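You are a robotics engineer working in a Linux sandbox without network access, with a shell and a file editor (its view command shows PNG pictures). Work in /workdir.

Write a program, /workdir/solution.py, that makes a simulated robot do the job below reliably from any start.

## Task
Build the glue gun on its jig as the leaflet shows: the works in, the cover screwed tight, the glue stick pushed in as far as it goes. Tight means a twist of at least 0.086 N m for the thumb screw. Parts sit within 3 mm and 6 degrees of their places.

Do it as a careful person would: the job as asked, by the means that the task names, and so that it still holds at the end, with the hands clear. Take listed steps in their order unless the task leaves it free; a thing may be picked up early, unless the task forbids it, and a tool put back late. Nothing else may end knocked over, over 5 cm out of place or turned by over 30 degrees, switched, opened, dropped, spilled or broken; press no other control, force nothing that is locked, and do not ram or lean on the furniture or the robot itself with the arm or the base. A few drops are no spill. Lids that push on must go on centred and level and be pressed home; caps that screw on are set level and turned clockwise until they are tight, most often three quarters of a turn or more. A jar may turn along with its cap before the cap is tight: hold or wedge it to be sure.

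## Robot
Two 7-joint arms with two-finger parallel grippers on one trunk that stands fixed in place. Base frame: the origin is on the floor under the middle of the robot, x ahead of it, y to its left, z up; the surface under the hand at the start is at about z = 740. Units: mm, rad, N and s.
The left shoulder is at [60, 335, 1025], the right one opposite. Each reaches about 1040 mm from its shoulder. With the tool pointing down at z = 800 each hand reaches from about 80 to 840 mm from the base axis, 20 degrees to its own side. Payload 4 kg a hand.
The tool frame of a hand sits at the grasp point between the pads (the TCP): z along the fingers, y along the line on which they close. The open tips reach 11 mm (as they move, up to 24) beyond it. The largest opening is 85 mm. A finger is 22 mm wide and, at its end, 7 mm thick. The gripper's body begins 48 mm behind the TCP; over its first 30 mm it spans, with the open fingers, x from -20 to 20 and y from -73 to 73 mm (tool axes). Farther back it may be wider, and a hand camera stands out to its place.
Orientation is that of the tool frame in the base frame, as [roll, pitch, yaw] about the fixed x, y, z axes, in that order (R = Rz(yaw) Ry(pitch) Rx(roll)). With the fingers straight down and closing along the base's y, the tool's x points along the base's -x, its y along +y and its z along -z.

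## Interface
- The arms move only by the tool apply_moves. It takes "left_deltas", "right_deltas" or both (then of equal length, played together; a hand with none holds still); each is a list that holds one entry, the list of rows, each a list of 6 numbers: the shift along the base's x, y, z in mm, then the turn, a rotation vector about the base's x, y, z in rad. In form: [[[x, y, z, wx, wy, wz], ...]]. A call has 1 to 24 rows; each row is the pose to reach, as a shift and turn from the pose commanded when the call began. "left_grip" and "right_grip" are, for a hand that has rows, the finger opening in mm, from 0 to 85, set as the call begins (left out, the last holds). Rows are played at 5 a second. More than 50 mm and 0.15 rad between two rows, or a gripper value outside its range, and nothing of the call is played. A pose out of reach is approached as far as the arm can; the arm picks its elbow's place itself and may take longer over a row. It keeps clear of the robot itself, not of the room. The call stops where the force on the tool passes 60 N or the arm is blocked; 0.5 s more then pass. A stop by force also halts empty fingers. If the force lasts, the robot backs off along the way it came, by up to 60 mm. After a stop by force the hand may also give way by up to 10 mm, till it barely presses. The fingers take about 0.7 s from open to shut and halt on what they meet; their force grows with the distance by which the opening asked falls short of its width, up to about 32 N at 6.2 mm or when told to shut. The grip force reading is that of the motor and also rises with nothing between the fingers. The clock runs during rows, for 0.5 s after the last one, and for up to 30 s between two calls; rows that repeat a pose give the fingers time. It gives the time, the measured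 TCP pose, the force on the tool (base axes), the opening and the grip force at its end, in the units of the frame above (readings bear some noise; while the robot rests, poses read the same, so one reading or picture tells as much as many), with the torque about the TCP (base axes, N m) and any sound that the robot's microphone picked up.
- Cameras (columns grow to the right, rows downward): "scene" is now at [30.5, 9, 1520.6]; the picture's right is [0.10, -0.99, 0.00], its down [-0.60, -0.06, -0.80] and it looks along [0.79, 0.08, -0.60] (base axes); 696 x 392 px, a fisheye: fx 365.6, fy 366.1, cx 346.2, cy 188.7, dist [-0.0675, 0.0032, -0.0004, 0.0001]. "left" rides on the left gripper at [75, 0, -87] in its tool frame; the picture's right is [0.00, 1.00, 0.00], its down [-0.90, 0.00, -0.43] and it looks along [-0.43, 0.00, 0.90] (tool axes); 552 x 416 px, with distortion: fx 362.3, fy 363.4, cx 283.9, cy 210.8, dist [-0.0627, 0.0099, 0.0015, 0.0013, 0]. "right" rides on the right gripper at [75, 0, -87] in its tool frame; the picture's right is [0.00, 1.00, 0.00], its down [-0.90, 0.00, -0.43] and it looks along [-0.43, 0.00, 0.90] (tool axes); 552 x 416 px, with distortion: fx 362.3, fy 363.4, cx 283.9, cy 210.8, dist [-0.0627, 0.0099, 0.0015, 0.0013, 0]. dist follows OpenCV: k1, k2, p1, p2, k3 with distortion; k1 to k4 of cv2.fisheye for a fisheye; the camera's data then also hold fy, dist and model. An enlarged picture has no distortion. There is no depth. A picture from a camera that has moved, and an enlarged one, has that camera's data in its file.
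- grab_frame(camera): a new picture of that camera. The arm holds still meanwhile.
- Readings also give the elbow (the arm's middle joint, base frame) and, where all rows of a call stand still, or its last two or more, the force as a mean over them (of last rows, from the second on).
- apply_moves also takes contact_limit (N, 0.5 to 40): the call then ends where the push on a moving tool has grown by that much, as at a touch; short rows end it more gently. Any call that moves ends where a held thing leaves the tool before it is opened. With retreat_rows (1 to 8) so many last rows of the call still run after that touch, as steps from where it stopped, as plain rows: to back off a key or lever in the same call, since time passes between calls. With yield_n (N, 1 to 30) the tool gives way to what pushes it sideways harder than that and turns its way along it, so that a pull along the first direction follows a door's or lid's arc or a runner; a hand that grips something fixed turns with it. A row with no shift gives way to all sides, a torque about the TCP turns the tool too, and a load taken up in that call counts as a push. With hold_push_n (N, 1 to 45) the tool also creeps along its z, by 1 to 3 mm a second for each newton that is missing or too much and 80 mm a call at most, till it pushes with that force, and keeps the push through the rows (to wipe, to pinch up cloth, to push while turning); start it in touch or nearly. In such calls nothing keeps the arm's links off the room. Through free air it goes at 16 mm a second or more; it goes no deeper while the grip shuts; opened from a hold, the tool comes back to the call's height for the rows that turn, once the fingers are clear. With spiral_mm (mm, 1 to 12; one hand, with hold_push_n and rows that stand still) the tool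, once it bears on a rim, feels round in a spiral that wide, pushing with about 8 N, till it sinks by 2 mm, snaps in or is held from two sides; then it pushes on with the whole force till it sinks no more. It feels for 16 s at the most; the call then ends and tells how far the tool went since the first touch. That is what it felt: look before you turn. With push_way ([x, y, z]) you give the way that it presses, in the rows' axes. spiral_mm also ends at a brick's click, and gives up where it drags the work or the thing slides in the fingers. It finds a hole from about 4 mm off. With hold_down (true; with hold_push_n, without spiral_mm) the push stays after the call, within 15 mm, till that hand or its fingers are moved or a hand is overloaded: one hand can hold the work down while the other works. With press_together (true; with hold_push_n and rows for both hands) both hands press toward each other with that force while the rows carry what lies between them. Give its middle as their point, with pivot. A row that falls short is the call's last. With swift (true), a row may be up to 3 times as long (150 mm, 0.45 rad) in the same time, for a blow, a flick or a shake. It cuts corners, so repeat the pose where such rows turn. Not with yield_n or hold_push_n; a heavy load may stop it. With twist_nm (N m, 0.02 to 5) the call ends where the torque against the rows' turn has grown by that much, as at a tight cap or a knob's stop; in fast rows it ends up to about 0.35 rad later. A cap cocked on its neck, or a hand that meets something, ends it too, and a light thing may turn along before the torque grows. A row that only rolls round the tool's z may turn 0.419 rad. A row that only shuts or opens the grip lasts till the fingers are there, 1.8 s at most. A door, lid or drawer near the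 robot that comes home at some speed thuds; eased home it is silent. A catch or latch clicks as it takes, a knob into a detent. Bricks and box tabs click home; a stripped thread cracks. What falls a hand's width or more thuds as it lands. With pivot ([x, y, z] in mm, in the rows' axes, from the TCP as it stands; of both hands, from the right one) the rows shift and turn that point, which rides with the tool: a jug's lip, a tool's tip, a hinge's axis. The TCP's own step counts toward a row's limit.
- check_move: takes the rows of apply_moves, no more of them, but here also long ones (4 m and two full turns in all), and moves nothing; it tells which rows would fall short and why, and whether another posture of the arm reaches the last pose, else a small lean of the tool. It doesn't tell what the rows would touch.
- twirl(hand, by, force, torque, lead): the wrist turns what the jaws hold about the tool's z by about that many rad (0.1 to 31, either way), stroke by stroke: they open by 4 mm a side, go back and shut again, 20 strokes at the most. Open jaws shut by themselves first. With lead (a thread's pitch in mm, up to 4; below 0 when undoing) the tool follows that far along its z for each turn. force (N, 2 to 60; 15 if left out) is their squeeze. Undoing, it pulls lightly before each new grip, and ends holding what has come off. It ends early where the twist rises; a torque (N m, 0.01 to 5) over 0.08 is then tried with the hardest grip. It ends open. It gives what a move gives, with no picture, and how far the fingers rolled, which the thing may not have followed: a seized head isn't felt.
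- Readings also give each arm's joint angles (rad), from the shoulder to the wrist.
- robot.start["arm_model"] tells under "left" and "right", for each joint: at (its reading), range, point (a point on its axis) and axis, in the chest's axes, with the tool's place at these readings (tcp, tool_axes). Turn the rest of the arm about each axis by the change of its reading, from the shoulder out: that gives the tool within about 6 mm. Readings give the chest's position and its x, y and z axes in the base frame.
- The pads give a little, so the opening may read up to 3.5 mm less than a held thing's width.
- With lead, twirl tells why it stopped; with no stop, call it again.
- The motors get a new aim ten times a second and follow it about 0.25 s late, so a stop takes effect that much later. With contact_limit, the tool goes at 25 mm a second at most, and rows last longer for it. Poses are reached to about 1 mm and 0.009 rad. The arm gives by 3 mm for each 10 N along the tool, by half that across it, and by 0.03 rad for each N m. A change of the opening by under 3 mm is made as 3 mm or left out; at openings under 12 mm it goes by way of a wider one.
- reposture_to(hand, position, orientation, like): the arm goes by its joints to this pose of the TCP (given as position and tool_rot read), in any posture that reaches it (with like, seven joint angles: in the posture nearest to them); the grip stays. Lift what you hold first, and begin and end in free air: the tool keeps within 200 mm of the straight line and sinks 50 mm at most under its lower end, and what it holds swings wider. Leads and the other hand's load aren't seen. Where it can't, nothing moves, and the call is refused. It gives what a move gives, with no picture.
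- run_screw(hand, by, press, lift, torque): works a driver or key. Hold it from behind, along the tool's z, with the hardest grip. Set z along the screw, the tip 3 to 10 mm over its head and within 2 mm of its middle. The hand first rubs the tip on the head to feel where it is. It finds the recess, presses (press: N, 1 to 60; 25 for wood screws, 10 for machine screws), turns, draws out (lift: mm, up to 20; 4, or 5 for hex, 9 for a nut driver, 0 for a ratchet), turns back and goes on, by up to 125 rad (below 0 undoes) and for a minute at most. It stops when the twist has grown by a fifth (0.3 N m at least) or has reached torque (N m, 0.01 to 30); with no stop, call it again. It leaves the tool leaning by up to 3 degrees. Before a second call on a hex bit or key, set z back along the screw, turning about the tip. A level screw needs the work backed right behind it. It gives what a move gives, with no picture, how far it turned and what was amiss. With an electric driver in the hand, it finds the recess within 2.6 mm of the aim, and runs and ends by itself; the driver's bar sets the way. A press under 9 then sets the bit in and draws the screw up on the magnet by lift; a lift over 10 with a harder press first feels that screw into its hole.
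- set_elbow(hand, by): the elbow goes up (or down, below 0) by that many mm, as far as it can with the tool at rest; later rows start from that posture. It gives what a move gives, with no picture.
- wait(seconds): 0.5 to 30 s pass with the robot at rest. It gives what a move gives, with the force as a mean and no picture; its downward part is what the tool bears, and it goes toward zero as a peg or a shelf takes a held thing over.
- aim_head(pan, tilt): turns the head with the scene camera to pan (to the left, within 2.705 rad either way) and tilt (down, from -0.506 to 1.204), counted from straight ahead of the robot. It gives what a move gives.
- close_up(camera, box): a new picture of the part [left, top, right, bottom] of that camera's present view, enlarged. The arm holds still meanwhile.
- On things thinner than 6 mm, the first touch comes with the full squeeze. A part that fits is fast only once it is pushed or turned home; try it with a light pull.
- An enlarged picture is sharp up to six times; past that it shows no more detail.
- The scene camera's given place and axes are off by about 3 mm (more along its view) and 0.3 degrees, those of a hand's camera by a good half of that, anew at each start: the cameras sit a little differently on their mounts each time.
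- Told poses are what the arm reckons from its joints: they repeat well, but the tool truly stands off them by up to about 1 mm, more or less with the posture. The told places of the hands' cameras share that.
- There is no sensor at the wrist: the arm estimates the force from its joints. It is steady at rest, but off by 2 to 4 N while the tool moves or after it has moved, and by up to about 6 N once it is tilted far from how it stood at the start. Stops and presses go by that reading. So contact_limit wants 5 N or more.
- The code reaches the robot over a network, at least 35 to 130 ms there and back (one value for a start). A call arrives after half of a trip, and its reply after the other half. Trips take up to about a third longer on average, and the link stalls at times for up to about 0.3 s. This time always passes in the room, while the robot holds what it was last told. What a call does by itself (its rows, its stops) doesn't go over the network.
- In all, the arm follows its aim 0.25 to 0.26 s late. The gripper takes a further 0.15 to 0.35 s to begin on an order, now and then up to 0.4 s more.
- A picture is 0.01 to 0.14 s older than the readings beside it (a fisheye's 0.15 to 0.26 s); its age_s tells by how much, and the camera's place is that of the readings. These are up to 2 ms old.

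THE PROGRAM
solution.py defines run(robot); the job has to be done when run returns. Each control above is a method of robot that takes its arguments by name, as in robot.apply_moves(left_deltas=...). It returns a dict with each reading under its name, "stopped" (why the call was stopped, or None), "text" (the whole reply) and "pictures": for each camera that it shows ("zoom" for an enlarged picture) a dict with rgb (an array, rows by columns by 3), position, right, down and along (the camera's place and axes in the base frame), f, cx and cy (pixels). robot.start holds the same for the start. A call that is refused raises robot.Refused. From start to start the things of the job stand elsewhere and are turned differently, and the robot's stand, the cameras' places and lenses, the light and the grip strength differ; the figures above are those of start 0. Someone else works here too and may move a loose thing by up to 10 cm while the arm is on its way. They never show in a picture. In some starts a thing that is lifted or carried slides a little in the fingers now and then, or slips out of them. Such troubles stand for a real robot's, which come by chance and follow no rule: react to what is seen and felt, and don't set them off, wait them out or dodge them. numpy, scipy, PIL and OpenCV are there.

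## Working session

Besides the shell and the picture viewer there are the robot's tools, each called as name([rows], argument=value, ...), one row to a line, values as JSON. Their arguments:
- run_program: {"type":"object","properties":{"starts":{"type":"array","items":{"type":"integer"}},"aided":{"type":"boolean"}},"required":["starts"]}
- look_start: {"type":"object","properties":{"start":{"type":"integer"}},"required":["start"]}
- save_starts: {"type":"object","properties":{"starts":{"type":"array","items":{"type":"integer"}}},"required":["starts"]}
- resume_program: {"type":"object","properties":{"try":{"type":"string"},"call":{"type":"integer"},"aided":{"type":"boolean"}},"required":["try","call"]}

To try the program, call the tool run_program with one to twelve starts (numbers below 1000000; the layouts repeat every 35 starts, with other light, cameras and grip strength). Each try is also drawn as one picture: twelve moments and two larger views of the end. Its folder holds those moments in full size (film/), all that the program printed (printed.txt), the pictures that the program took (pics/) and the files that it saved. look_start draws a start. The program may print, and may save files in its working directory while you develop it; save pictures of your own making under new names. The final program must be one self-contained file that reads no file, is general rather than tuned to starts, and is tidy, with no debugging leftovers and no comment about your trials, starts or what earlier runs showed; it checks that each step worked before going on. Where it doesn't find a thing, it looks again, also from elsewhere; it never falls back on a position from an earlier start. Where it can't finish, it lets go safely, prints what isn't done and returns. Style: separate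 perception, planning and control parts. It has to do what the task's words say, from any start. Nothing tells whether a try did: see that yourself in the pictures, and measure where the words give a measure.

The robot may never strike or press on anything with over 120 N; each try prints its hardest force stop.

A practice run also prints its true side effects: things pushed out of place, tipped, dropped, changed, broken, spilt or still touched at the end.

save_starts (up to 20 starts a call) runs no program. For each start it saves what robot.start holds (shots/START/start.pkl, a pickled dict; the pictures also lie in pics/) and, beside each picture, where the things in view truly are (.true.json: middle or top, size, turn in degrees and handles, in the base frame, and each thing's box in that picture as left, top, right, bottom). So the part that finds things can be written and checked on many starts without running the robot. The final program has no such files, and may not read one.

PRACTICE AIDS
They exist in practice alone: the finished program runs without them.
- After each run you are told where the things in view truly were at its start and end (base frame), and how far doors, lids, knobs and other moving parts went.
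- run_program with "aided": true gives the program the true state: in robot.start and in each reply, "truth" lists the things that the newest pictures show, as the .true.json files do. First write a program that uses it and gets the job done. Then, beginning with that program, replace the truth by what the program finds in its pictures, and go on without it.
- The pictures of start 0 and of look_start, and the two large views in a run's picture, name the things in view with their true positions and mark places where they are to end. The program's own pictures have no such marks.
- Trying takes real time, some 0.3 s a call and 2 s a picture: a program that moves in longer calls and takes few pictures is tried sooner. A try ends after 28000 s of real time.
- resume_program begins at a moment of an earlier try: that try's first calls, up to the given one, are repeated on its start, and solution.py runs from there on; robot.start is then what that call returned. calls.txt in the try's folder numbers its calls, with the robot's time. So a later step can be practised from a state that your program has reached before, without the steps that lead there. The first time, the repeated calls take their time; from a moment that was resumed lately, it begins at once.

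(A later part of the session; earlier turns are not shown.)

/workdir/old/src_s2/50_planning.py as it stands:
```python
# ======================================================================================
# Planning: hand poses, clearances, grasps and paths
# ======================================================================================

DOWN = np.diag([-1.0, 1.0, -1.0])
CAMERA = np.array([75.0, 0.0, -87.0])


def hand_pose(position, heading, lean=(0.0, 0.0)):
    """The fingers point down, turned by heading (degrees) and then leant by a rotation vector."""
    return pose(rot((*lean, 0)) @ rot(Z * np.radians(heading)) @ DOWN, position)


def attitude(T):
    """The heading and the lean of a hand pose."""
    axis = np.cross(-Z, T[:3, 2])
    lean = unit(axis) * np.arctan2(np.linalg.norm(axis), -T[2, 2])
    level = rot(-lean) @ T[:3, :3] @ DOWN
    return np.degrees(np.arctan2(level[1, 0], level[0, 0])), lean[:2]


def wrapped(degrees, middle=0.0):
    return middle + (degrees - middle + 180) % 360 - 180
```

```bash
cd /workdir && cat src/50_planning.py
```

```text
# ======================================================================================
# Planning: postures, clearances, grasps, transfers and routes
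# ======================================================================================

DOWN = np.diag([-1.0, 1.0, -1.0])
CAMERA = np.array([75.0, 0.0, -87.0])
SIGNS = {"left": 1, "right": -1}
SHOULDER = np.array([60.0, 330.0, 1025.0])
UPPER_ARM, FOREARM, WRIST, LONGEST = 420.8, 314.4, 309.5, 722.0
CRUISE, ELBOW_ROOM = 812.0, 700.0


def hand_pose(position, heading, lean=(0.0, 0.0)):
    """The fingers point down, turned by heading (degrees) and then leant by a rotation vector."""
    return pose(rot((*lean, 0)) @ rot(Z * np.radians(heading)) @ DOWN, position)


def attitude(T):
    """The heading and the lean of a hand pose."""
    lean = rot_vector(tipped(-Z, T[:3, 2])[:3, :3])
    level = rot(-lean) @ T[:3, :3] @ DOWN
    return np.degrees(np.arctan2(level[1, 0], level[0, 0])), lean[:2]


def arm_line(side, poses):
    """The vectors from the shoulder to the wrist."""
    return poses[..., :3, 3] - WRIST * poses[..., :3, 2] - SHOULDER * (1, SIGNS[side], 1)


def elbow_circle(line):
    """The middle and the radius of the circle on which the elbow may lie, from the shoulder."""
    stretch = np.linalg.norm(line, axis=-1, keepdims=True)
    along = (UPPER_ARM ** 2 - FOREARM ** 2 + stretch ** 2) / (2 * stretch)
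    return along * unit(line), np.sqrt(np.maximum(UPPER_ARM ** 2 - along ** 2, 1))


def posture(side, poses):
    """The arm's stretch and the wrist's roll, bend and twist (degrees) at hand poses."""
    line = arm_line(side, poses)
    ahead, (middle, radius) = unit(line), elbow_circle(line)
    up = unit(Z - ahead * ahead[..., 2:])
    swivel = np.radians(25)
    aside = np.cos(swivel) * up + np.sin(swivel) * SIGNS[side] * np.cross(up, ahead)
    forearm = unit(line - middle - radius * aside)
    x, y, z = np.einsum("...ij,...i->j...", poses[..., :3, :3], forearm)
    hinges = unit(np.cross(aside, ahead)) * unit(np.cross(forearm, poses[..., :3, 2]))
    angles = np.arctan2(y, x), np.arccos(z.clip(-1, 1)), np.arccos(hinges.sum(-1).clip(-1, 1))
    return np.linalg.norm(line, axis=-1), *np.degrees(angles)


def sprawl(side, poses):
    """How far to its own side of the robot's middle the elbow or the wrist may get."""
    line = arm_line(side, poses) * (1, SIGNS[side], 1)
    middle, radius = elbow_circle(line)
    elbow = middle[..., 1] + radius[..., 0] * np.sqrt(1 - unit(line)[..., 1] ** 2)
    return SHOULDER[1] + np.maximum(elbow, line[..., 1])


def skin(boxes, spacing, length):
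    """Points on the front of boxes and on the foremost length of their sides."""
    points = []
    for xs, ys, zs in boxes:
        zs = max(zs[0], zs[1] - length), zs[1]
        ticks = [np.linspace(a, b, int(np.ceil((b - a) / spacing)) + 1) for a, b in (xs, ys, zs)]
        x, y, z = np.meshgrid(*ticks)
        outer = np.isin(x, xs) | (z == zs[1]) | (np.isin(y, ys) & (z == zs[0]))
        points.append(np.c_[x[outer], y[outer], z[outer]])
    return np.vstack(points)


@lru_cache(maxsize=None)
def hand_skin(width, opening):
    """Points on the finger tips, and on the rest of the hand."""
    boxes = finger_boxes(width, opening)
    return (np.vstack([skin(boxes[:2], 2.8, 14), skin(boxes[2:6], 4.0, 8)]),
            np.vstack([skin(boxes[6:], 14, 14), skin(BODY_BOXES[:3], 24, 48),
                       skin(BODY_BOXES[3:], 55, 110)]))


class Ground:
    """What the arms must keep clear of: the things on the table, and the room beside it."""

    def __init__(self, world, *left_out):
        leaflet, self.middle = world["leaflet"].pose, world.middle
        self.sheet = None if leaflet is None else leaflet @ turn(Y, LEAFLET_LEAN) @ shift(-4)
        self.reliefs = [Relief(world.bodies(*left_out), margin) for margin in (0.3, 1.5, 4.0, 8.0)]

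    def strain(self, side, poses):
        """What it costs the arm to hold the hand poses: infinite beyond its range."""
        stretch, roll, bend, twist = posture(side, poses)
        aside, cost = sprawl(side, poses) - SIGNS[side] * self.middle[1], 0.0
        for value, easy, limit in ((stretch, 690, LONGEST), (-stretch, -380, -280),
                                   (abs(roll), 135, 163), (bend, 95, 108), (-bend, -40, -25),
                                   (twist, 85, 115), (aside, ELBOW_ROOM - 40, ELBOW_ROOM)):
            share = np.maximum(value - easy, 0) / (limit - easy)
            cost = cost + np.where(share > 1, np.inf, 3 * share ** 2)
        return cost

    def leeway(self, points):
        """How far the last axis of points stays in front of the leaflet."""
        if self.sheet is None:
            return np.full(points.shape[:-2], np.inf)
        return ((self.sheet[:3, 3] - points) @ self.sheet[:3, 0]).min(-1)

    def headroom(self, points):
        """How far the last axis of points stays above the height for travel."""
        return (points[..., 2] - np.maximum(CRUISE, self.reliefs[-1].under(points) + 8)).min(-1)

    def cramp(self, poses, width, opening):
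        """What it costs that the hand comes near things: infinite where it would touch them."""
        cost = np.zeros(len(poses))
        for outline, prices in zip(hand_skin(width, opening),
                                   ((np.inf, 5.0, 0.8, 0.2), (np.inf, np.inf, 6.0, 2.0))):
            for first in range(0, len(poses), 1000):
                points = apply_all(poses[first:first + 1000], outline)
                cells, part = Relief.cells(points), cost[first:first + 1000]
                for relief, price in zip(self.reliefs, prices):
                    part[(points[..., 2] < relief.heights.take(cells)).any(1)] += price
                leeway = self.leeway(points)
                part += np.where(leeway < 6, np.inf, np.interp(leeway, (6, 22), (4, 0)))
        return cost


def backed(poses, distance):
    """Hand poses drawn back as steeply as can be without moving across the pads."""
    pads = poses[..., :3, 1]
    result = poses.copy()
    result[..., :3, 3] += distance * unit(Z - pads * pads[..., 2:])
    return result


Grasps = namedtuple("Grasps", "poses widths costs")


@lru_cache(maxsize=None)
def grasps_of(kind):
    """The hand poses, in a part's frame, that hold it; those on a small patch cost more."""
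    poses, widths, costs = [], [], []
    ticks = np.array(list(itertools.product(np.linspace(-1, 1, 13), [0], np.linspace(-1, 1, 13))))
    for grip, angle in itertools.product(kind.grips, range(0, 360, 5)):
        frame = grip.frame @ turn(Y, angle)
        patch = apply(turn(Y, -angle), ticks * (grip.patch[0], 0, grip.patch[1]))
        body = apply(inverse(frame), kind.shape.points)
        wide = body[abs(body[:, 1]) > grip.width / 2 + 0.5]
        for bite, aside in itertools.product((3, 4.5, 6, 8, 11, 14), (0, 3.5, -3.5, 7, -7, 10, -10)):
            tip = patch[:, 2].min() + bite
            held = patch[(patch[:, 2] <= tip) & (abs(patch[:, 0] - aside) <= 11)]
            if len(held) < 12 or tip - held[:, 2].min() < 2.5 or tip - body[:, 2].min() > 55:
                continue
            if ((wide[:, 2] < tip + 0.8) & (abs(wide[:, 0] - aside) < 11.8)).any():
                continue
            spread = np.linalg.norm(held.std(0))
            inset = min(tip - held[:, 2].mean(), 11 - abs(held[:, 0].mean() - aside))
            for flip in (0, 180):
                poses.append(frame @ shift(aside, 0, tip - tip_depth(grip.width)) @ turn(Z, flip))
                widths.append(grip.width)
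                costs.append((3 / spread) ** 2 + (2.5 / inset) ** 2 + abs(aside) / 14)
    poses = np.array(poses)
    fingerprint = (kind.symmetries[:, None] @ poses * np.log(np.arange(2, 18)).reshape(4, 4))
    distinct = np.unique(fingerprint.sum((2, 3)).min(0).round(5), return_index=True)[1]
    return Grasps(poses[distinct], np.array(widths)[distinct], np.array(costs)[distinct])


def opening_for(width, tight):
    """How wide the fingers open around a part."""
    return max(width + (3.5 if tight else 7), 12.5)


def aversion(poses, failures):
    """What it costs that hand poses are like ones that have failed."""
    like = np.c_[np.full((4, 3), 0.3), [25] * 4]
    return sum(12 * (abs(poses - failed) < like).all((-2, -1)) for failed in failures)


def holding_costs(kind, stations, ground, tight, shunned):
    """The cost, by arm, symmetry and grasp, of holding a part at all of the stations."""
    grasps = grasps_of(kind)
    total = np.zeros((len(SIGNS), len(kind.symmetries), len(grasps.poses)), np.float32)
    for T in stations:
        poses = (T @ kind.symmetries)[:, None] @ grasps.poses
        tilt = np.degrees(np.arccos(np.clip(-poses[..., 2, 2], -1, 1)))
        slant = np.degrees(np.arcsin(np.clip(abs(poses[..., 2, 1]), 0, 1)))
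        total += np.where((tilt < 57) & (slant < 46),
                          (tilt / (22 if tight else 40)) ** 2 + (slant / 18) ** 2, np.inf)
        for side, costs in zip(SIGNS, total):
            left = np.isfinite(costs)
            costs[left] += ground.strain(side, shift(z=20) @ poses[left])
            costs += aversion(poses, shunned[side])
        for width in np.unique(grasps.widths):
            left = np.isfinite(total).any(0) & (grasps.widths == width)
            opening = opening_for(width, tight)
            total[:, left] += ground.cramp(poses[left], width, opening)
            left &= np.isfinite(total).any(0) & (slant > 8)
            total[:, left] += ground.cramp(backed(poses[left], 8), width, opening) / 2
    return total


# A place is a list of poses that a held part must reach, and the thing that they are tied to.
Place = namedtuple("Place", "poses anchor")
# The part lies at start; the hand holds it by grasp (in its frame) and takes it to end.
Transfer = namedtuple("Transfer", "side width opening grasp start end anchor final cost")


def plan_transfer(kind, T, goal, stages, ground, busy_side, shunned, tight=False):
    """The first move on the best way to a goal, which may lead over stages for a new grip."""
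    grasps, detour = grasps_of(kind), 9.0
    take = holding_costs(kind, [T], ground, tight, shunned)
    first = take.min(1) + grasps.costs + np.array([[1.0 * (side != busy_side)] for side in SIGNS])
    places, tables, onward = [goal], [holding_costs(kind, goal.poses, ground, True, shunned)], [0.0]
    if (first + tables[0].min(1)).min() > 1.6 * detour:
        places += stages
        tables += [holding_costs(kind, stage.poses, ground, False, shunned) for stage in stages]
        held = np.array([table.min(1) for table in tables])
        steps = np.array([(held + grasps.costs + row).min((1, 2)) for row in held]) + detour
        onward = np.r_[0, np.full(len(stages), np.inf)]
        for _ in range(4):
            onward = np.minimum(onward, (steps + onward).min(1))
    totals = np.array([first + table.min(1) + rest for table, rest in zip(tables, onward)])
    if not np.isfinite(totals.min()):
        return None if tight else plan_transfer(kind, T, goal, stages, ground, busy_side, shunned, True)
    end, arm, g = np.unravel_index(totals.argmin(), totals.shape)
    return Transfer(list(SIGNS)[arm], grasps.widths[g], opening_for(grasps.widths[g], tight), grasps.poses[g],
                    T @ kind.symmetries[take[arm, :, g].argmin()],
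                    places[end].poses[0] @ kind.symmetries[tables[end][arm, :, g].argmin()],
                    places[end].anchor, end == 0, totals.min())


def plan_scoop(part, ground, busy_side, shunned):
    """A rough grip across a part that no proper one reaches, wherever the fingers fit beside it."""
    points, middle = apply(part.pose, part.shape.points), apply(part.pose, part.shape.solids[0].centre)
    best = None
    for heading, tilt in itertools.product(range(0, 360, 10), (0, 15, -15, 30, -30)):
        T = hand_pose(middle, heading) @ turn(Y, tilt)
        x, y, _ = apply(inverse(T), points).T
        y = y[abs(x) < 19]
        width = 2 * np.ceil(np.ptp(y) / 2)
        if width < 75:
            poses = np.array([T @ shift(aside, (y.min() + y.max()) / 2, bite - tip_depth(width))
                              for aside in (0, 3.5, -3.5, 7, -7) for bite in (6, 4, 2)])
            costs = ground.cramp(poses, width, width + 4) + np.tile([0, 1, 3], 5)
            costs += np.repeat([0, 1, 1, 3, 3], 3) + (tilt / 20) ** 2 + width / 10
            for side in SIGNS:
                cost = (costs + ground.strain(side, shift(z=20) @ poses) + (side != busy_side)
                        + aversion(poses, shunned[side]))
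                if cost.min() < (best.cost if best else np.inf):
                    grasp = inverse(part.pose) @ poses[cost.argmin()]
                    best = Transfer(side, width, width + 4, grasp, part.pose, None, None, False,
                                    cost.min())
    return best


def free_spot(world, part):
    """A bare spot of the table that both hands reach, well away from its edge."""
    spots = np.array(list(itertools.product((370, 410, 450), range(-200, 201, 50), [TABLE])))
    taken = np.vstack([apply(T, shape.points) for shape, T in world.bodies(part)])
    room = np.linalg.norm(spots[:, None, :2] - taken[:, :2], axis=2).min(1)
    drawback = abs(spots - (450, 0, 0)) @ (0.3, 0.1, 0)
    return spots[np.argmax(np.minimum(room, 60 + part.shape.reach) - drawback)]


def plan_rest(world, part, side, in_hand, width):
    """The pose in which a held part can be set down on a free spot without turning it over."""
    ground, spot, yaws = Ground(world, part), free_spot(world, part), np.arange(-180, 180, 15)
    poses = np.array([part.kind.resting(shift(*spot) @ turn(Z, yaw) @ moved(part.pose, -part.centre),
                                        TABLE) for yaw in yaws])
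    hands = shift(z=15) @ poses @ inverse(in_hand)
    cost = np.minimum(ground.cramp(hands, width, width + 15), 30) + ground.strain(side, hands)
    return poses[np.argmin(cost + abs(yaws) / 90)]


def stages_for(world, part):
    """Places at which a part can be set down and gripped anew."""
    kind, spot, poses = part.kind, free_spot(world, part), []
    for rest, yaw in itertools.product(kind.rests, range(0, 360, 45)):
        T = shift(*spot) @ turn(Z, yaw) @ rest @ shift(*-kind.shape.centre)
        T = kind.resting(T, TABLE)
        if kind.shape.base(T) < TABLE + 3 and all(gap(kind.nearest(T, P), P)[1] > 5 for P in poses):
            poses.append(T)
    stages = [Place([T], None) for T in poses]
    if kind.name == "screw":
        board = world["right board"]
        holes = [board.pose @ shift(x, y, RACK_TOP + HEAD / 2 + LET_GO) for x, y in RACK_HOLES]
        stages += [Place([T], board) for T in holes if not world.near(T[:3, 3], 12, board, part)]
    return stages


def plan_press(point, ground, busy_side):
    """The arm and the hand pose with which the shut finger tips reach a point from above."""
    pads = pad_shape(0).corners
    options = []
    for side in SIGNS:
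        poses = []
        for heading, tilt in itertools.product(range(0, 360, 10), (0, 12, -12, 24, -24)):
            T = hand_pose((0, 0, 0), heading) @ turn(Y, tilt)
            tips = apply(T, pads)
            poses.append(moved(T, point - tips[tips[:, 2] < tips[:, 2].min() + 0.01].mean(0)))
        poses = np.array(poses)
        cost = ground.strain(side, poses) + ground.cramp(poses, 0, 0) + 40 * (1 + poses[:, 2, 2])
        options.append((cost.min() + 2 * (side != busy_side), side, poses[cost.argmin()]))
    return min(options, key=lambda option: option[0])[1:]


# The hand turns a screw about its upright axis through sweep degrees, beginning at the pose first.
Strokes = namedtuple("Strokes", "side first sweep tilt")


def plan_strokes(point, ground, busy_side):
    """The best way to turn the head of the screw that sits in the cover at a point."""
    pads, step, best, most = pad_shape(16).corners, 5, None, 0.0
    for side, tilt in itertools.product(SIGNS, (0, 10, -10, 19, -19, 28, -28, 36, -36)):
        T = hand_pose((0, 0, 0), 0) @ turn(Y, tilt)
        T = moved(T, -apply(T, (-4 * np.sign(tilt), 0, tip_depth(16) - 5)))
        T = moved(T, Z * (2 - apply(T, pads)[:, 2].min()))
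        poses = np.array([shift(*point) @ turn(Z, -angle) @ T for angle in range(0, 360, step)])
        cost = np.tile(ground.strain(side, poses) + np.where(ground.cramp(poses, 16, 25) < 12, 0, np.inf), 2)
        for count in range(7, 36):
            worst = sliding_window_view(cost, count).max(1)
            sweep = step * (count - 1)
            merit = (sweep / (sweep + 90) * (1 if tilt else 1.5)
                     / (1 + worst.min() / 8 + abs(tilt) / 100 + 0.1 * (side != busy_side)))
            if merit > most:
                best, most = Strokes(side, poses[worst.argmin() % len(poses)], sweep, tilt), merit
    return best


def plan_view(side, start, point, distance, eyes, ground):
    """A hand pose near start that shows the point from another side than the earlier eyes do."""
    outward = np.cross(unit(arm_line(side, hand_pose(point, 0)) * (1, 1, 0)), Z)[:2]
    poses = []
    for heading, lean, angle in itertools.product(range(0, 360, 15), np.radians([-15, 0, 15, 30]),
                                                  np.radians([18, 28, 38])):
        T = hand_pose((0, 0, 0), heading, lean * outward)
        sight = CAMERA + distance * np.array([-np.sin(angle), 0, np.cos(angle)])
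        poses.append(moved(T, point - apply(T, sight)))
    poses = np.array(poses)
    rays = unit(poses[:, :3, :3] @ CAMERA + poses[:, :3, 3] - point)
    points = apply_all(poses, np.vstack(hand_skin(85, 85)))
    cost = ground.strain(side, poses) + ((np.degrees(np.arccos(rays[:, 2])) - 30) / 12) ** 2
    cost += abs(posture(side, poses)[1] - posture(side, start)[1]) / 90 + 8 * (1 + poses[:, 2, 2])
    for eye in eyes:
        apart = np.degrees(np.arccos(np.clip(rays @ unit(eye - point), -1, 1)))
        cost += (np.maximum(42 - apart, 0) / 10) ** 2
    cost[(ground.headroom(points) < -6) | (ground.leeway(points) < 20)] = np.inf
    return poses[cost.argmin()], cost.min()


def line(start, goal, step):
    """Evenly spaced poses on the straight way to the goal."""
    way = difference(goal, start)
    count = int(np.ceil(max(np.linalg.norm(way[:3]) / step, np.linalg.norm(way[3:]) / 0.135, 0.1)))
    return [nudged(start, way * (i + 1) / count) for i in range(count)]


def swing(side, roll, start, goal):
    """Poses from start to goal, turning whichever way keeps the wrist's roll in its range."""
    ends = [np.r_[T[:3, 3], np.hstack(attitude(T))] for T in (start, goal)]
    options = []
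    for extra in (0, 360, -360):
        change = ends[1] - ends[0]
        change[3] = wrapped(change[3]) + extra
        angle = abs(np.radians(change[3])) + np.linalg.norm(change[4:])
        count = int(np.ceil(max(np.linalg.norm(change[:3]) / 42, angle / 0.13, 0.1)))
        states = ends[0] + change * np.linspace(0, 1, count + 1)[:, None]
        poses = np.array([hand_pose(s[:3], s[3], s[4:]) for s in states])
        rolls = np.unwrap(np.r_[roll, posture(side, poses)[1]], period=360)
        options.append((max(abs(rolls[-1]), 180) + 0.1 * abs(change[3]), poses))
    return min(options, key=lambda option: option[0])[1]


def plan_route(side, roll, start, goal, outline, ground):
    """Poses that lead up, across and down; outline has points of the hand and of its load."""
    def cleared(T):
        T = moved(T, Z * max(0, -ground.headroom(apply(T, outline))))
        T = moved(T, -X * max(0, 15 - ground.leeway(apply(T, outline))))
        reach = arm_line(side, T)
        return moved(T, -unit(reach * (1, 1, 0)) * max(0, np.linalg.norm(reach) - LONGEST))

    corners = [start, *map(cleared, swing(side, roll, cleared(start), cleared(goal))), goal]
    return [T for A, B in zip(corners, corners[1:]) if max(gap(A, B)) > 1e-3
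            for T in line(A, B, 48)] + [goal]
```

```bash
cd /workdir && cat src/00_head.py src/20_models.py; cat dev/q7.py dev/q8.py dev/q3.py
```

```text
"""Builds the cordless glue gun on its jig, step by step as the leaflet shows.

The file has these parts: geometry, the models of the things, perception, planning, control
and the job. Things are found and measured by fitting the edges of their models to pictures.
"""

import itertools
from collections import Counter, namedtuple
from functools import cached_property, lru_cache, partial

import cv2
import numpy as np
from numpy.lib.stride_tricks import sliding_window_view
from scipy.ndimage import gaussian_filter, gaussian_filter1d, maximum_filter
from scipy.spatial import ConvexHull
from scipy.spatial.transform import Rotation

# ======================================================================================
# Models. The gun's frame: x to the rear, y away from the handle, z up from the jig
# ======================================================================================

TABLE, JIG_TOP, BOARD_TOP, RACK_TOP = 740.0, 752.0, 748.0, 16.0
FLOOR, WALL_TOP, BOSS_TOP, COVER_TOP, BORE = 4.9, 14.8, 25.5, 29.6, 14.9
OUTLINE = np.array([(-84, -14), (-58, -22), (-36, -22), (-20, -42), (22, -42), (42, -150),
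                    (48, -156), (80, -150), (83, -143), (64, -36), (72, -20), (72, 14), (64, 22),
                    (-58, 22), (-84, 14)], float)
PIECES = ([0, 1, 2, 13, 14], [13, 2, 9, 10, 11, 12], [2, 3, 4, 9], [4, 5, 6, 7, 8, 9])
BOSSES = ((-26, -21.5), (28, 13.5), (62.4, -141.6))
PIN = (-4, -31)
PEGS = ((-48.5, -27), (77, -13), (24, -85), (79, -91), (64.5, -158), (-38.5, 27), (41, 27))
JIG_MIDDLE, LEAFLET_LEAN = (-8, -62, 0), 29.0
HEAD, PITCH, THREAD, LET_GO = 9.0, 0.7, 4.7, 7.5
STICK_OUT, STICK_HOME = 86.0, -43.0
RACK_HOLES, CRADLE = ((-75, -95), (-30, -95), (15, -95)), (0, 111, 15.5)
# x, y, turn, length, width, height of the side ribs, height of the end ribs
POCKETS = {"heater": (-60, 0, 0, 37, 21.2, 11.3, 7.1),
           "sleeve": (-27.5, 0, 0, 19, 19, 10.3, 10.3),
           "carriage": (4, 0, 0, 17, 23, 10.3, 10.3),
           "guide": (54, 0, 0, 23, 19, 10.3, 10.3),
           "pilot light": (23.5, -21, 0, 12, 12, 10.3, 10.3),
           "switch": (47, -24, 0, 19, 13, 10.3, 10.3),
           "cell": (50, -74, 10.5, 19, 66, 13.9, 13.9),
           "charging module": (58.8, -121.6, 10.5, 21, 11, 10.3, 10.3)}


def block(length, width, height, colour, radius):
    return box((-length / 2, length / 2), (-width / 2, width / 2), (-height / 2, height / 2),
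               colour, radius)


def label(x, y, length, width, degrees=0.0):
    corners = np.array([(-1, -1, 0), (1, -1, 0), (1, 1, 0), (-1, 1, 0)]) * (length, width, 0) / 2
    return Mark(apply(shift(x, y) @ turn(Z, degrees), corners), Z)


def housing_shape():
    solids = [prism(OUTLINE[piece], 0, 4.3, "yellow") for piece in PIECES]
    walls = [(OUTLINE[i], OUTLINE[(i + 1) % 15]) for i in range(15) if i not in (3, 10, 14)]
    walls += [(OUTLINE[10], (72, -5)), ((72, 5), OUTLINE[11]),
              (OUTLINE[14], (-84, 8)), ((-84, -8), OUTLINE[0])]
    for start, end in walls:
        dx, dy = np.subtract(end, start)
        frame = shift(*start) @ turn(Z, np.degrees(np.arctan2(dy, dx)))
        solids.append(box((0, np.hypot(dx, dy)), (0, 2.3), (3, WALL_TOP), "yellow", 0.45, frame))
    for x, y, degrees, length, width, sides, ends in POCKETS.values():
        frame, a, b = shift(x, y) @ turn(Z, degrees), length / 2, width / 2
        for xs, ys, top in (((-a, a), (b, b + 2), sides), ((-a, a), (-b - 2, -b), sides),
                            ((a, a + 2), (-b - 2, b + 2), ends),
                            ((-a - 2, -a), (-b - 2, b + 2), ends)):
            solids.append(box(xs, ys, (3, top), "yellow", 0.45, frame))
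    solids += [rod((x, y, 1), (x, y, BOSS_TOP), 9.2, "yellow") for x, y in BOSSES]
    solids += [rod((*PIN, 1), (*PIN, 23.9), 5.1, "yellow"),
               rod((*PIN, 23.9), (*PIN, 24.7), 5.1, "yellow", end_diameter=3.6)]
    return Shape(solids, [hole((x, y, BOSS_TOP), Z, 4.2) for x, y in BOSSES], 2.0)


def jig_shape():
    return Shape([box((-123, 107), (-172, 48), (-12, 0), "slate", 2.2)]
                 + [rod((x, y, 0), (x, y, 8), 10, "steel", sides=12) for x, y in PEGS], (), 6.0)


def cover_shape():
    marks = [hole((x, y, 0), Z, 5.3) for x, y in BOSSES]
    marks += [hole((23.5, -21, 0), Z, 8.7), label(47, -24, 10.8, 10.8), label(-10, 4, 40, 13),
              label(52.5, -87.1, 24, 66, 10.5)]
    marks += [label(-70 + 6 * i, 0, 2, 16, -15) for i in range(5)]
    return Shape([prism(OUTLINE[piece], WALL_TOP - COVER_TOP, 0, "yellow") for piece in PIECES],
                 marks, 2.0)


def left_board_shape():
    return Shape([box((-80, 80), (-110, 110), (-8, 0), "wood", 0.5),
                  rod((45, -30.5, -1), (45, -30.5, 6), 4.6, "wood", sides=8),
                  *(box((x - 2, x + 2), (-80, -30), (-1, 8), "wood") for x in (-11.5, 11.5))],
                 (), 3.0)


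def right_board_shape():
    solids = [box((-100, 100), (-125, 125), (-8, 0), "wood", 0.5),
              box((-92, 32), (-108, -82), (-1, RACK_TOP), "wood", 0.3)]
    for x in (-45, 45):
        solids.append(box((x - 5, x + 5), (100, 122), (-1, 12), "wood", 0.3))
        solids += [box((x - 5, x + 5), (y - 2.2, y + 2.2), (0, 16), "wood", 0.3)
                   for y in (105.2, 116.8)]
    return Shape(solids, [hole((x, y, RACK_TOP), Z, 5.5) for x, y in RACK_HOLES], 2.0)


def leaflet_shape():
    return Shape([box((0, 3), (-210, 210), (1.5, 301), "white", 0, turn(Y, LEAFLET_LEAN))], (), 6.0)


def bored_block_shape(length, width, colour):
    return Shape([block(length, width, 20, colour, 1.5)],
                 [hole(X * s * length / 2, X * s, 12) for s in (1, -1)], 1.0)


def heater_shape():
    return Shape([block(36, 20, 20, "steel", 3), rod(-17 * X, -32 * X, 14, "black"),
                  rod(-32 * X, -40 * X, 14, "black", end_diameter=8.8),
                  rod(-40 * X, -51 * X, 8.4, "brass", end_diameter=2.4)], (), 1.2)


def pilot_shape():
    return Shape([block(11, 11, 19, "grey", 1), rod(8 * Z, 16 * Z, 5, "green", sides=16),
                  rod(16 * Z, 17 * Z, 5, "green", end_diameter=3, sides=16)], (), 1.0)


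def switch_shape():
    return Shape([block(18, 12, 14, "black", 1),
                  box((-3.5, 3.5), (-3.5, 3.5), (5, 21), "red", 0.7)], (), 1.0)


def trigger_shape():
    lever = ([(-3, 0), (4, -26.5), (17, -20), (4, -2)],
             [(4, -26.5), (-1.5, -44), (4, -50), (13.5, -46), (17, -20)])
    return Shape([rod(-9 * Z, 9 * Z, 13, "black")] + [prism(o, -7, 7, "black", 0.8) for o in lever],
                 [hole(9 * s * Z, s * Z, 5.8) for s in (1, -1)], 1.2)


def cell_shape():
    return Shape([rod(-32.5 * Y, 32.5 * Y, 18, "blue", 0.6)],
                 [hole(32.5 * s * Y, s * Y, 12) for s in (1, -1)], 1.5)


def screw_shape():
    return Shape([rod(-4.5 * Z, 4.5 * Z, 16, "brass", 1.2),
                  rod(-18.5 * Z, -4 * Z, 3.8, "brass", 0.8, sides=16)], (), 1.0)


# Two opposite faces: frame's y runs from one to the other; patch is their half size in x and z.
Grip = namedtuple("Grip", "frame width patch")


def block_grips(length, width, height, radius):
    a, b, c = np.array([length, width, height]) / 2 - radius
    return [Grip(np.eye(4), width, (a, c)), Grip(turn(Z, 90), length, (b, c)),
            Grip(turn(X, 90), height, (a, b))]


def turns(axis, count):
    return [turn(axis, 360 * i / count) for i in range(count)]


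def combined(first, second):
    return [A @ B for A in first for B in second]


class Kind:
    """A sort of thing.

    symmetries are the turns that leave it the same; rests are the directions in its frame
    that point up when it lies on a flat top; a round thing has an axis.
    """

    def __init__(self, name, shape, symmetries=(np.eye(4),), rests=(Z,), grips=(), axis=None):
        self.name, self.shape, self.grips, self.axis = name, shape, grips, axis
        self.symmetries = np.array(symmetries)
        self.rests = [tipped(unit(up), Z) for up in rests]

    def resting(self, T, height):
        """T raised or lowered until the part stands on a top at that height."""
        return moved(T, (height - self.shape.bottom(T)) * Z)

    def nearest(self, T, goal):
        """The pose that looks like T and is turned least from the goal."""
        poses = T @ self.symmetries
        T = poses[np.argmax((poses[:, :3, :3] * goal[:3, :3]).sum((1, 2)))]
        if self.axis is None:
            return T
        return T @ pose(rot(self.axis * (rot_vector(T[:3, :3].T @ goal[:3, :3]) @ self.axis)))

    def rolled(self, T):
        """The pose that looks like T in which a round thing has a level direction across it."""
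        if self.axis is None or abs(T[2, :3] @ self.axis) > 0.98:
            return T
        return T @ tipped(np.roll(self.axis, 1), unit(np.cross(T[2, :3], self.axis)))


def block_kind(name, shape, size, radius):
    return Kind(name, shape, combined(turns(X, 2), turns(Z, 2)), (Z, X, Y),
                block_grips(*size, radius))


def make_kinds():
    return {kind.name: kind for kind in (
        Kind("jig", jig_shape()), Kind("housing", housing_shape()), Kind("leaflet", leaflet_shape()),
        Kind("left board", left_board_shape()), Kind("right board", right_board_shape()),
        block_kind("sleeve", bored_block_shape(18, 18, "red"), (18, 18, 20), 1.5),
        Kind("heater", heater_shape(), turns(X, 4), [Z], block_grips(36, 20, 20, 3)[:1]),
        block_kind("guide", bored_block_shape(22, 18, "black"), (22, 18, 20), 1.5),
        block_kind("carriage", bored_block_shape(16, 22, "white"), (16, 22, 20), 1.5),
        Kind("pilot light", pilot_shape(), turns(Z, 4), (Z, X), block_grips(11, 11, 19, 1)[:1]),
        Kind("switch", switch_shape(), turns(Z, 2), (Z, X, Y),
             block_grips(18, 12, 14, 1)[:2]
             + [Grip(shift(z=14) @ turn(Z, a), 7, (2.8, 6.3)) for a in (0, 90)]),
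        Kind("trigger", trigger_shape(), [np.eye(4)],
             ((-0.015, 0.05, 1), (-0.015, 0.05, -1), (0.993, 0.113, 0), (-0.9, -0.44, 0)),
             [Grip(turn(Z, -72), 12.4, (1.5, 9)), Grip(turn(X, 90), 18, (5, 5)),
              Grip(turn(Z, 6.5) @ shift(-0.8, -21.8), 56.6, (1.5, 7))]),
        block_kind("charging module", Shape([block(20, 10, 18, "green", 1)], (), 1.0),
                   (20, 10, 18), 1),
        Kind("cell", cell_shape(), combined(turns(Y, 24), turns(Z, 2)), (Z, Y),
             [Grip(turn(Z, 90), 18, (20, 1.5)), Grip(np.eye(4), 65, (6, 6))], Y),
        Kind("cover", cover_shape(), [np.eye(4)], [Z],
             [Grip(shift(45.5, -55, -7.4) @ turn(Z, 100.3), 42.5, (9, 7))]),
        Kind("screw", screw_shape(), turns(Z, 24), (Z, -Z, X),
             [Grip(np.eye(4), 16, (1.5, 3.4)), Grip(shift(z=-12), 3.8, (0.5, 6))], Z),
        Kind("stick", Shape([rod(-75 * X, 75 * X, 7, "white", 0.7)], (), 1.5),
             combined(turns(X, 24), turns(Z, 2)), [Z], [Grip(shift(64), 7, (10, 1))], X))}


KINDS = make_kinds()
LEVER = Kind("lever", KINDS["trigger"].shape, grips=[Grip(shift(6, -43) @ turn(Z, 77.5), 15, (3, 6))])
FIXTURES = ("jig", "housing", "leaflet", "left board", "right board")
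FLOORS = (BOARD_TOP + RACK_TOP, BOARD_TOP + 12, JIG_TOP + FLOOR, JIG_TOP, BOARD_TOP, TABLE)
WORKS = ("sleeve", "heater", "guide", "carriage", "pilot light", "switch", "trigger",
         "charging module", "cell")


def seat_of(name):
    """Where one of the works belongs, in the gun's frame."""
    x, y, degrees = POCKETS[name][:3] if name in POCKETS else (*PIN, 0)
    return KINDS[name].resting(shift(x, y) @ turn(Z, degrees), FLOOR)


def screw_at(boss, rise):
    """The pose, in the gun's frame, of a screw whose head is rise above the cover."""
    return shift(*boss, COVER_TOP + rise + HEAD / 2)


def stick_at(tip):
    """The pose, in the gun's frame, of the stick when its tip has come to that x."""
    return shift(tip + 75, 0, BORE)


def tip_depth(width):
    """How far the finger tips reach beyond the TCP at an opening."""
    return np.sqrt(57.5 ** 2 - (width / 2 - 5.6) ** 2) - 32.55


def pad_shape(width):
    """The two finger pads in the tool's frame."""
    angle = np.linspace(0, np.pi / 2, 6)
    corner = np.c_[6 + 5 * np.cos(angle), 5 * np.sin(angle) - 5]
    outline = np.vstack([[(-11, -37.5), (11, -37.5)], corner, corner[::-1] * (-1, 1)])
    frame = shift(z=tip_depth(width)) @ turn(X, 90)
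    return Shape([prism(outline, y, y + 6.58, "black", 0, frame)
                  for y in (width / 2, -width / 2 - 6.58)], (), 1.0)


def finger_boxes(width, opening):
    """Boxes (x, y and z ranges) that the fingers sweep between two openings, tips first."""
    tip = tip_depth(width)
    return [((-side, side), sorted((s * width / 2, s * (opening / 2 + out))),
             (tip - back, tip - front))
            for side, out, front, back in ((11, 6.6, 0, 37.5), (7.5, 11.3, 5.5, 40),
                                           (7.5, 12.8, 8.5, 40), (14, 22, 33, 62), (20, 32, 43, 75))
            for s in (1, -1)]


@lru_cache(maxsize=None)
def finger_shape(width):
    return Shape([box(*sides, "black") for sides in finger_boxes(width, width)], (), 1000)


BODY_BOXES = [((-20, 20), (-73, 73), (-85, -48)), ((-45, 45), (-45, 45), (-150, -62)),
              ((45, 105), (-22, 22), (-125, -72)), ((-55, 55), (-55, 55), (-360, -150))]
exec(open('/workdir/dev/lib.py').read())
from multiprocessing import Pool
cv2.setNumThreads(1)
WS=pickle.load(open('/workdir/data/worlds2.pkl','rb'))
def one(s):
    W=World(); msg=[]
    for n,P in WS[s].items():
        if n=='clutter': W.clutter=P
        else: W[n].pose=P
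    gun=W['housing'].pose; side='left'
    for n in WORKS: W[n].pose=gun@seat_of(n)
    for name in ('cover','screw 1','screw 2','screw 3'):
        x=W[name]; t=time.time()
        if name in WORKS: goal=[gun@shift(z=4.5*(name=='cell'))@seat_of(name)]
        elif name=='cover': goal=[gun@shift(z=COVER_TOP)]
        elif name=='stick': goal=[gun@shift(75+tip,0,BORE) for tip in (90,-30)]
        else: goal=[gun@shift(*BOSSES[int(name[-1])-1],COVER_TOP+9.2)]
        out=''
        for i in range(5):
            g=Ground(W.bodies(x),W['leaflet'].pose); stages=stages_for(W,x)
            p=plan_transfer(x.kind,x.pose,Place(goal,None),stages,g,side,{'left':[],'right':[]})
            if p is None: out+=' NONE'; break
            tl=lambda T: np.degrees(np.arccos(min(1,-(T@p.grasp)[2,2])))
            out+=' %s%.0f(w%.0f %.0f>%.0f)'%(p.side[0].upper(),p.cost,p.width,tl(p.start),tl(p.end)); side=p.side; x.pose=p.end
            if p.final: break
        x.pose=goal[-1] if name!='cell' else gun@seat_of(name)
        if name[:5]=='screw': st=plan_strokes(apply(goal[0],-9.2*Z),Ground(W.bodies(x),W['leaflet'].pose),side); out+=' [%s %d %d]'%(st.side[0],st.sweep,st.tilt) if st else ' [NONE]'
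        msg.append('%s:%s'%(name[:4]+name[-1],out)+(' %.0fs'%(time.time()-t) if time.time()-t>5 else ''))
    return '%d '%s+'; '.join(msg)
with Pool(2) as p: print(*p.map(one,[int(a) for a in sys.argv[1:]] or list(datafiles()),1),sep='\n')
exec(open('/workdir/dev/lib.py').read())
from multiprocessing import Pool
cv2.setNumThreads(1)
WS=pickle.load(open('/workdir/data/worlds2.pkl','rb'))
def one(s):
    W=World(); msg=[]
    for n,P in WS[s].items():
        if n=='clutter': W.clutter=P
        else: W[n].pose=P
    gun=W['housing'].pose; side='left'; sh={'left':[],'right':[]}
    def chain(name,goal):
        x=W[name]; out=''; side='left'; t=time.time()
        for i in range(5):
            g=Ground(W.bodies(x),W['leaflet'].pose); stages=stages_for(W,x)
            p=plan_transfer(x.kind,x.pose,Place(goal,None),stages,g,side,sh)
            if p is None: out+=' NONE'; break
            tl=lambda T: np.degrees(np.arccos(min(1,-(T@p.grasp)[2,2])))
            out+=' %s%.0f(w%.0f %.0f>%.0f)'%(p.side[0].upper(),p.cost,p.width,tl(p.start),tl(p.end)); side=p.side; x.pose=p.end
            if p.final: break
        msg.append('%s:%s'%(name[:5],out)+(' %.0fs'%(time.time()-t) if time.time()-t>5 else ''))
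    for n in WORKS:
        if n=='trigger': chain(n,[gun@seat_of(n)])
        W[n].pose=gun@seat_of(n)
    tr=W['trigger']
    for cov in (0,1):
        if cov: W['cover'].pose=gun@shift(z=COVER_TOP)
        for ang in (6,-6):
            T=gun@seat_of('trigger')@turn(Z,ang); goal=nudged(T,np.r_[0,0,0,0,0,-np.radians(ang*1.4)])
            p=plan_transfer(LEVER,T,Place([goal],None),[],Ground(W.bodies(tr),W['leaflet'].pose),'left',sh,True)
            msg.append('lever%d %s'%(cov,p and '%s%.0f'%(p.side[0],p.cost)))
    for sc,b in zip(W.screws,BOSSES): sc.pose=gun@screw_at(b,0)
    chain('stick',[gun@stick_at(x) for x in (86,30,-30)])
    st=W['stick']; start,end=(apply(gun,(x+150,0,BORE)) for x in (-20,STICK_HOME-6))
    g=Ground(W.bodies(st),W['leaflet'].pose); side,hand=plan_shove(start,end,g,'left'); P=np.array(line(hand,moved(hand,end-start),8))
    msg.append('shove %s %s %.1f'%(side,np.round(np.hstack(attitude(hand)),2),(strain(side,P)+g.cramp(P,0,0)).max()))
    return '%d x%.0f y%.0f '%(s,*gun[:2,3])+'; '.join(msg)
with Pool(2) as p: print(*p.map(one,[int(a) for a in sys.argv[1:]] or list(WS),1),sep='\n')
exec(open('/workdir/dev/lib.py').read())
from multiprocessing import Pool
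cv2.setNumThreads(1)
def one(s):
    V,T=load(s); t=time.time(); W=World(); msg=[]
    def look(c,r): return V[8] if r>250 else min(V[5:8],key=lambda v:v.off_centre(c))
    find_fixtures(W,V[0],look); miss=[n for n in FIXTURES+('cover',) if W[n].pose is None]; t1=time.time()
    hv=[v for v in V if v.tag=='housing']; H=W['housing']
    G=refine(H.kind,H.pose,hv,12,1.5,.3); off=(G[:3,3]-H.pose[:3,3])*(1,1,0); e=evidence(H.shape,G,hv)
    for x in W.known(): x.pose=moved(x.pose,off)
    for v in V[:9]: v.pose=moved(v.pose,off)
    H.pose=W['jig'].pose=G
    W.clutter=find_clutter(W,V[0]); parts=[x for x in W.things.values() if x.pose is None]; t2=time.time(); miss2=find_parts(W,parts,V[1:5]); t3=time.time()
    msg.append('%d off %s housing share %.2f missing %s %s  %.1fs %.1fs'%(s,off[:2].round(1),e[0],miss,[m.name for m in miss2],t1-t,t3-t2))
    for x in W.known():
        tr=[y for y in T if y['name']==TN.get(x.kind.name) and 'centre' in y]
        if not tr: continue
        d=min((x.centre-y['centre'] for y in tr),key=np.linalg.norm)
        alt=[f[0] for f in find_parts.found if f[1] is x.kind and not any(p.overlaps(x.shape,f[2]) for p in W.known() if p.kind is x.kind)]
        sc=getattr(x,'score',0)
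        if x.name not in('housing','cover') and (np.abs(d).max()>7 or (alt and max(alt)>.7*sc)): msg.append('   %s d %s score %.0f alt %.0f'%(x.name,d.round(),sc,max(alt,default=0)))
    im=drawv(V[0],[(Shape(a.solids,(),4),b) if a.reach>50 else (a,b) for a,b in W.bodies()],2)[350:850]
    return s,msg,im,dict({x.name:x.pose for x in W.known()},clutter=W.clutter),{x.name:getattr(x,'score',0) for x in W.known()}
with Pool(2) as p: R=p.map(one,[int(a) for a in sys.argv[1:]] or list(datafiles()),1)
for r in R: print('\n'.join(r[1]))
for n in R[0][4]: print(n,[int(r[4].get(n,-1)) for r in R]) if R[0][4][n] else 0
pickle.dump({r[0]:r[3] for r in R},open('/workdir/data/worlds.pkl','wb'))
vz.save('/workdir/tmp/a.png',vz.sheet([r[2] for r in R],3,.48,[r[0] for r in R]))
```

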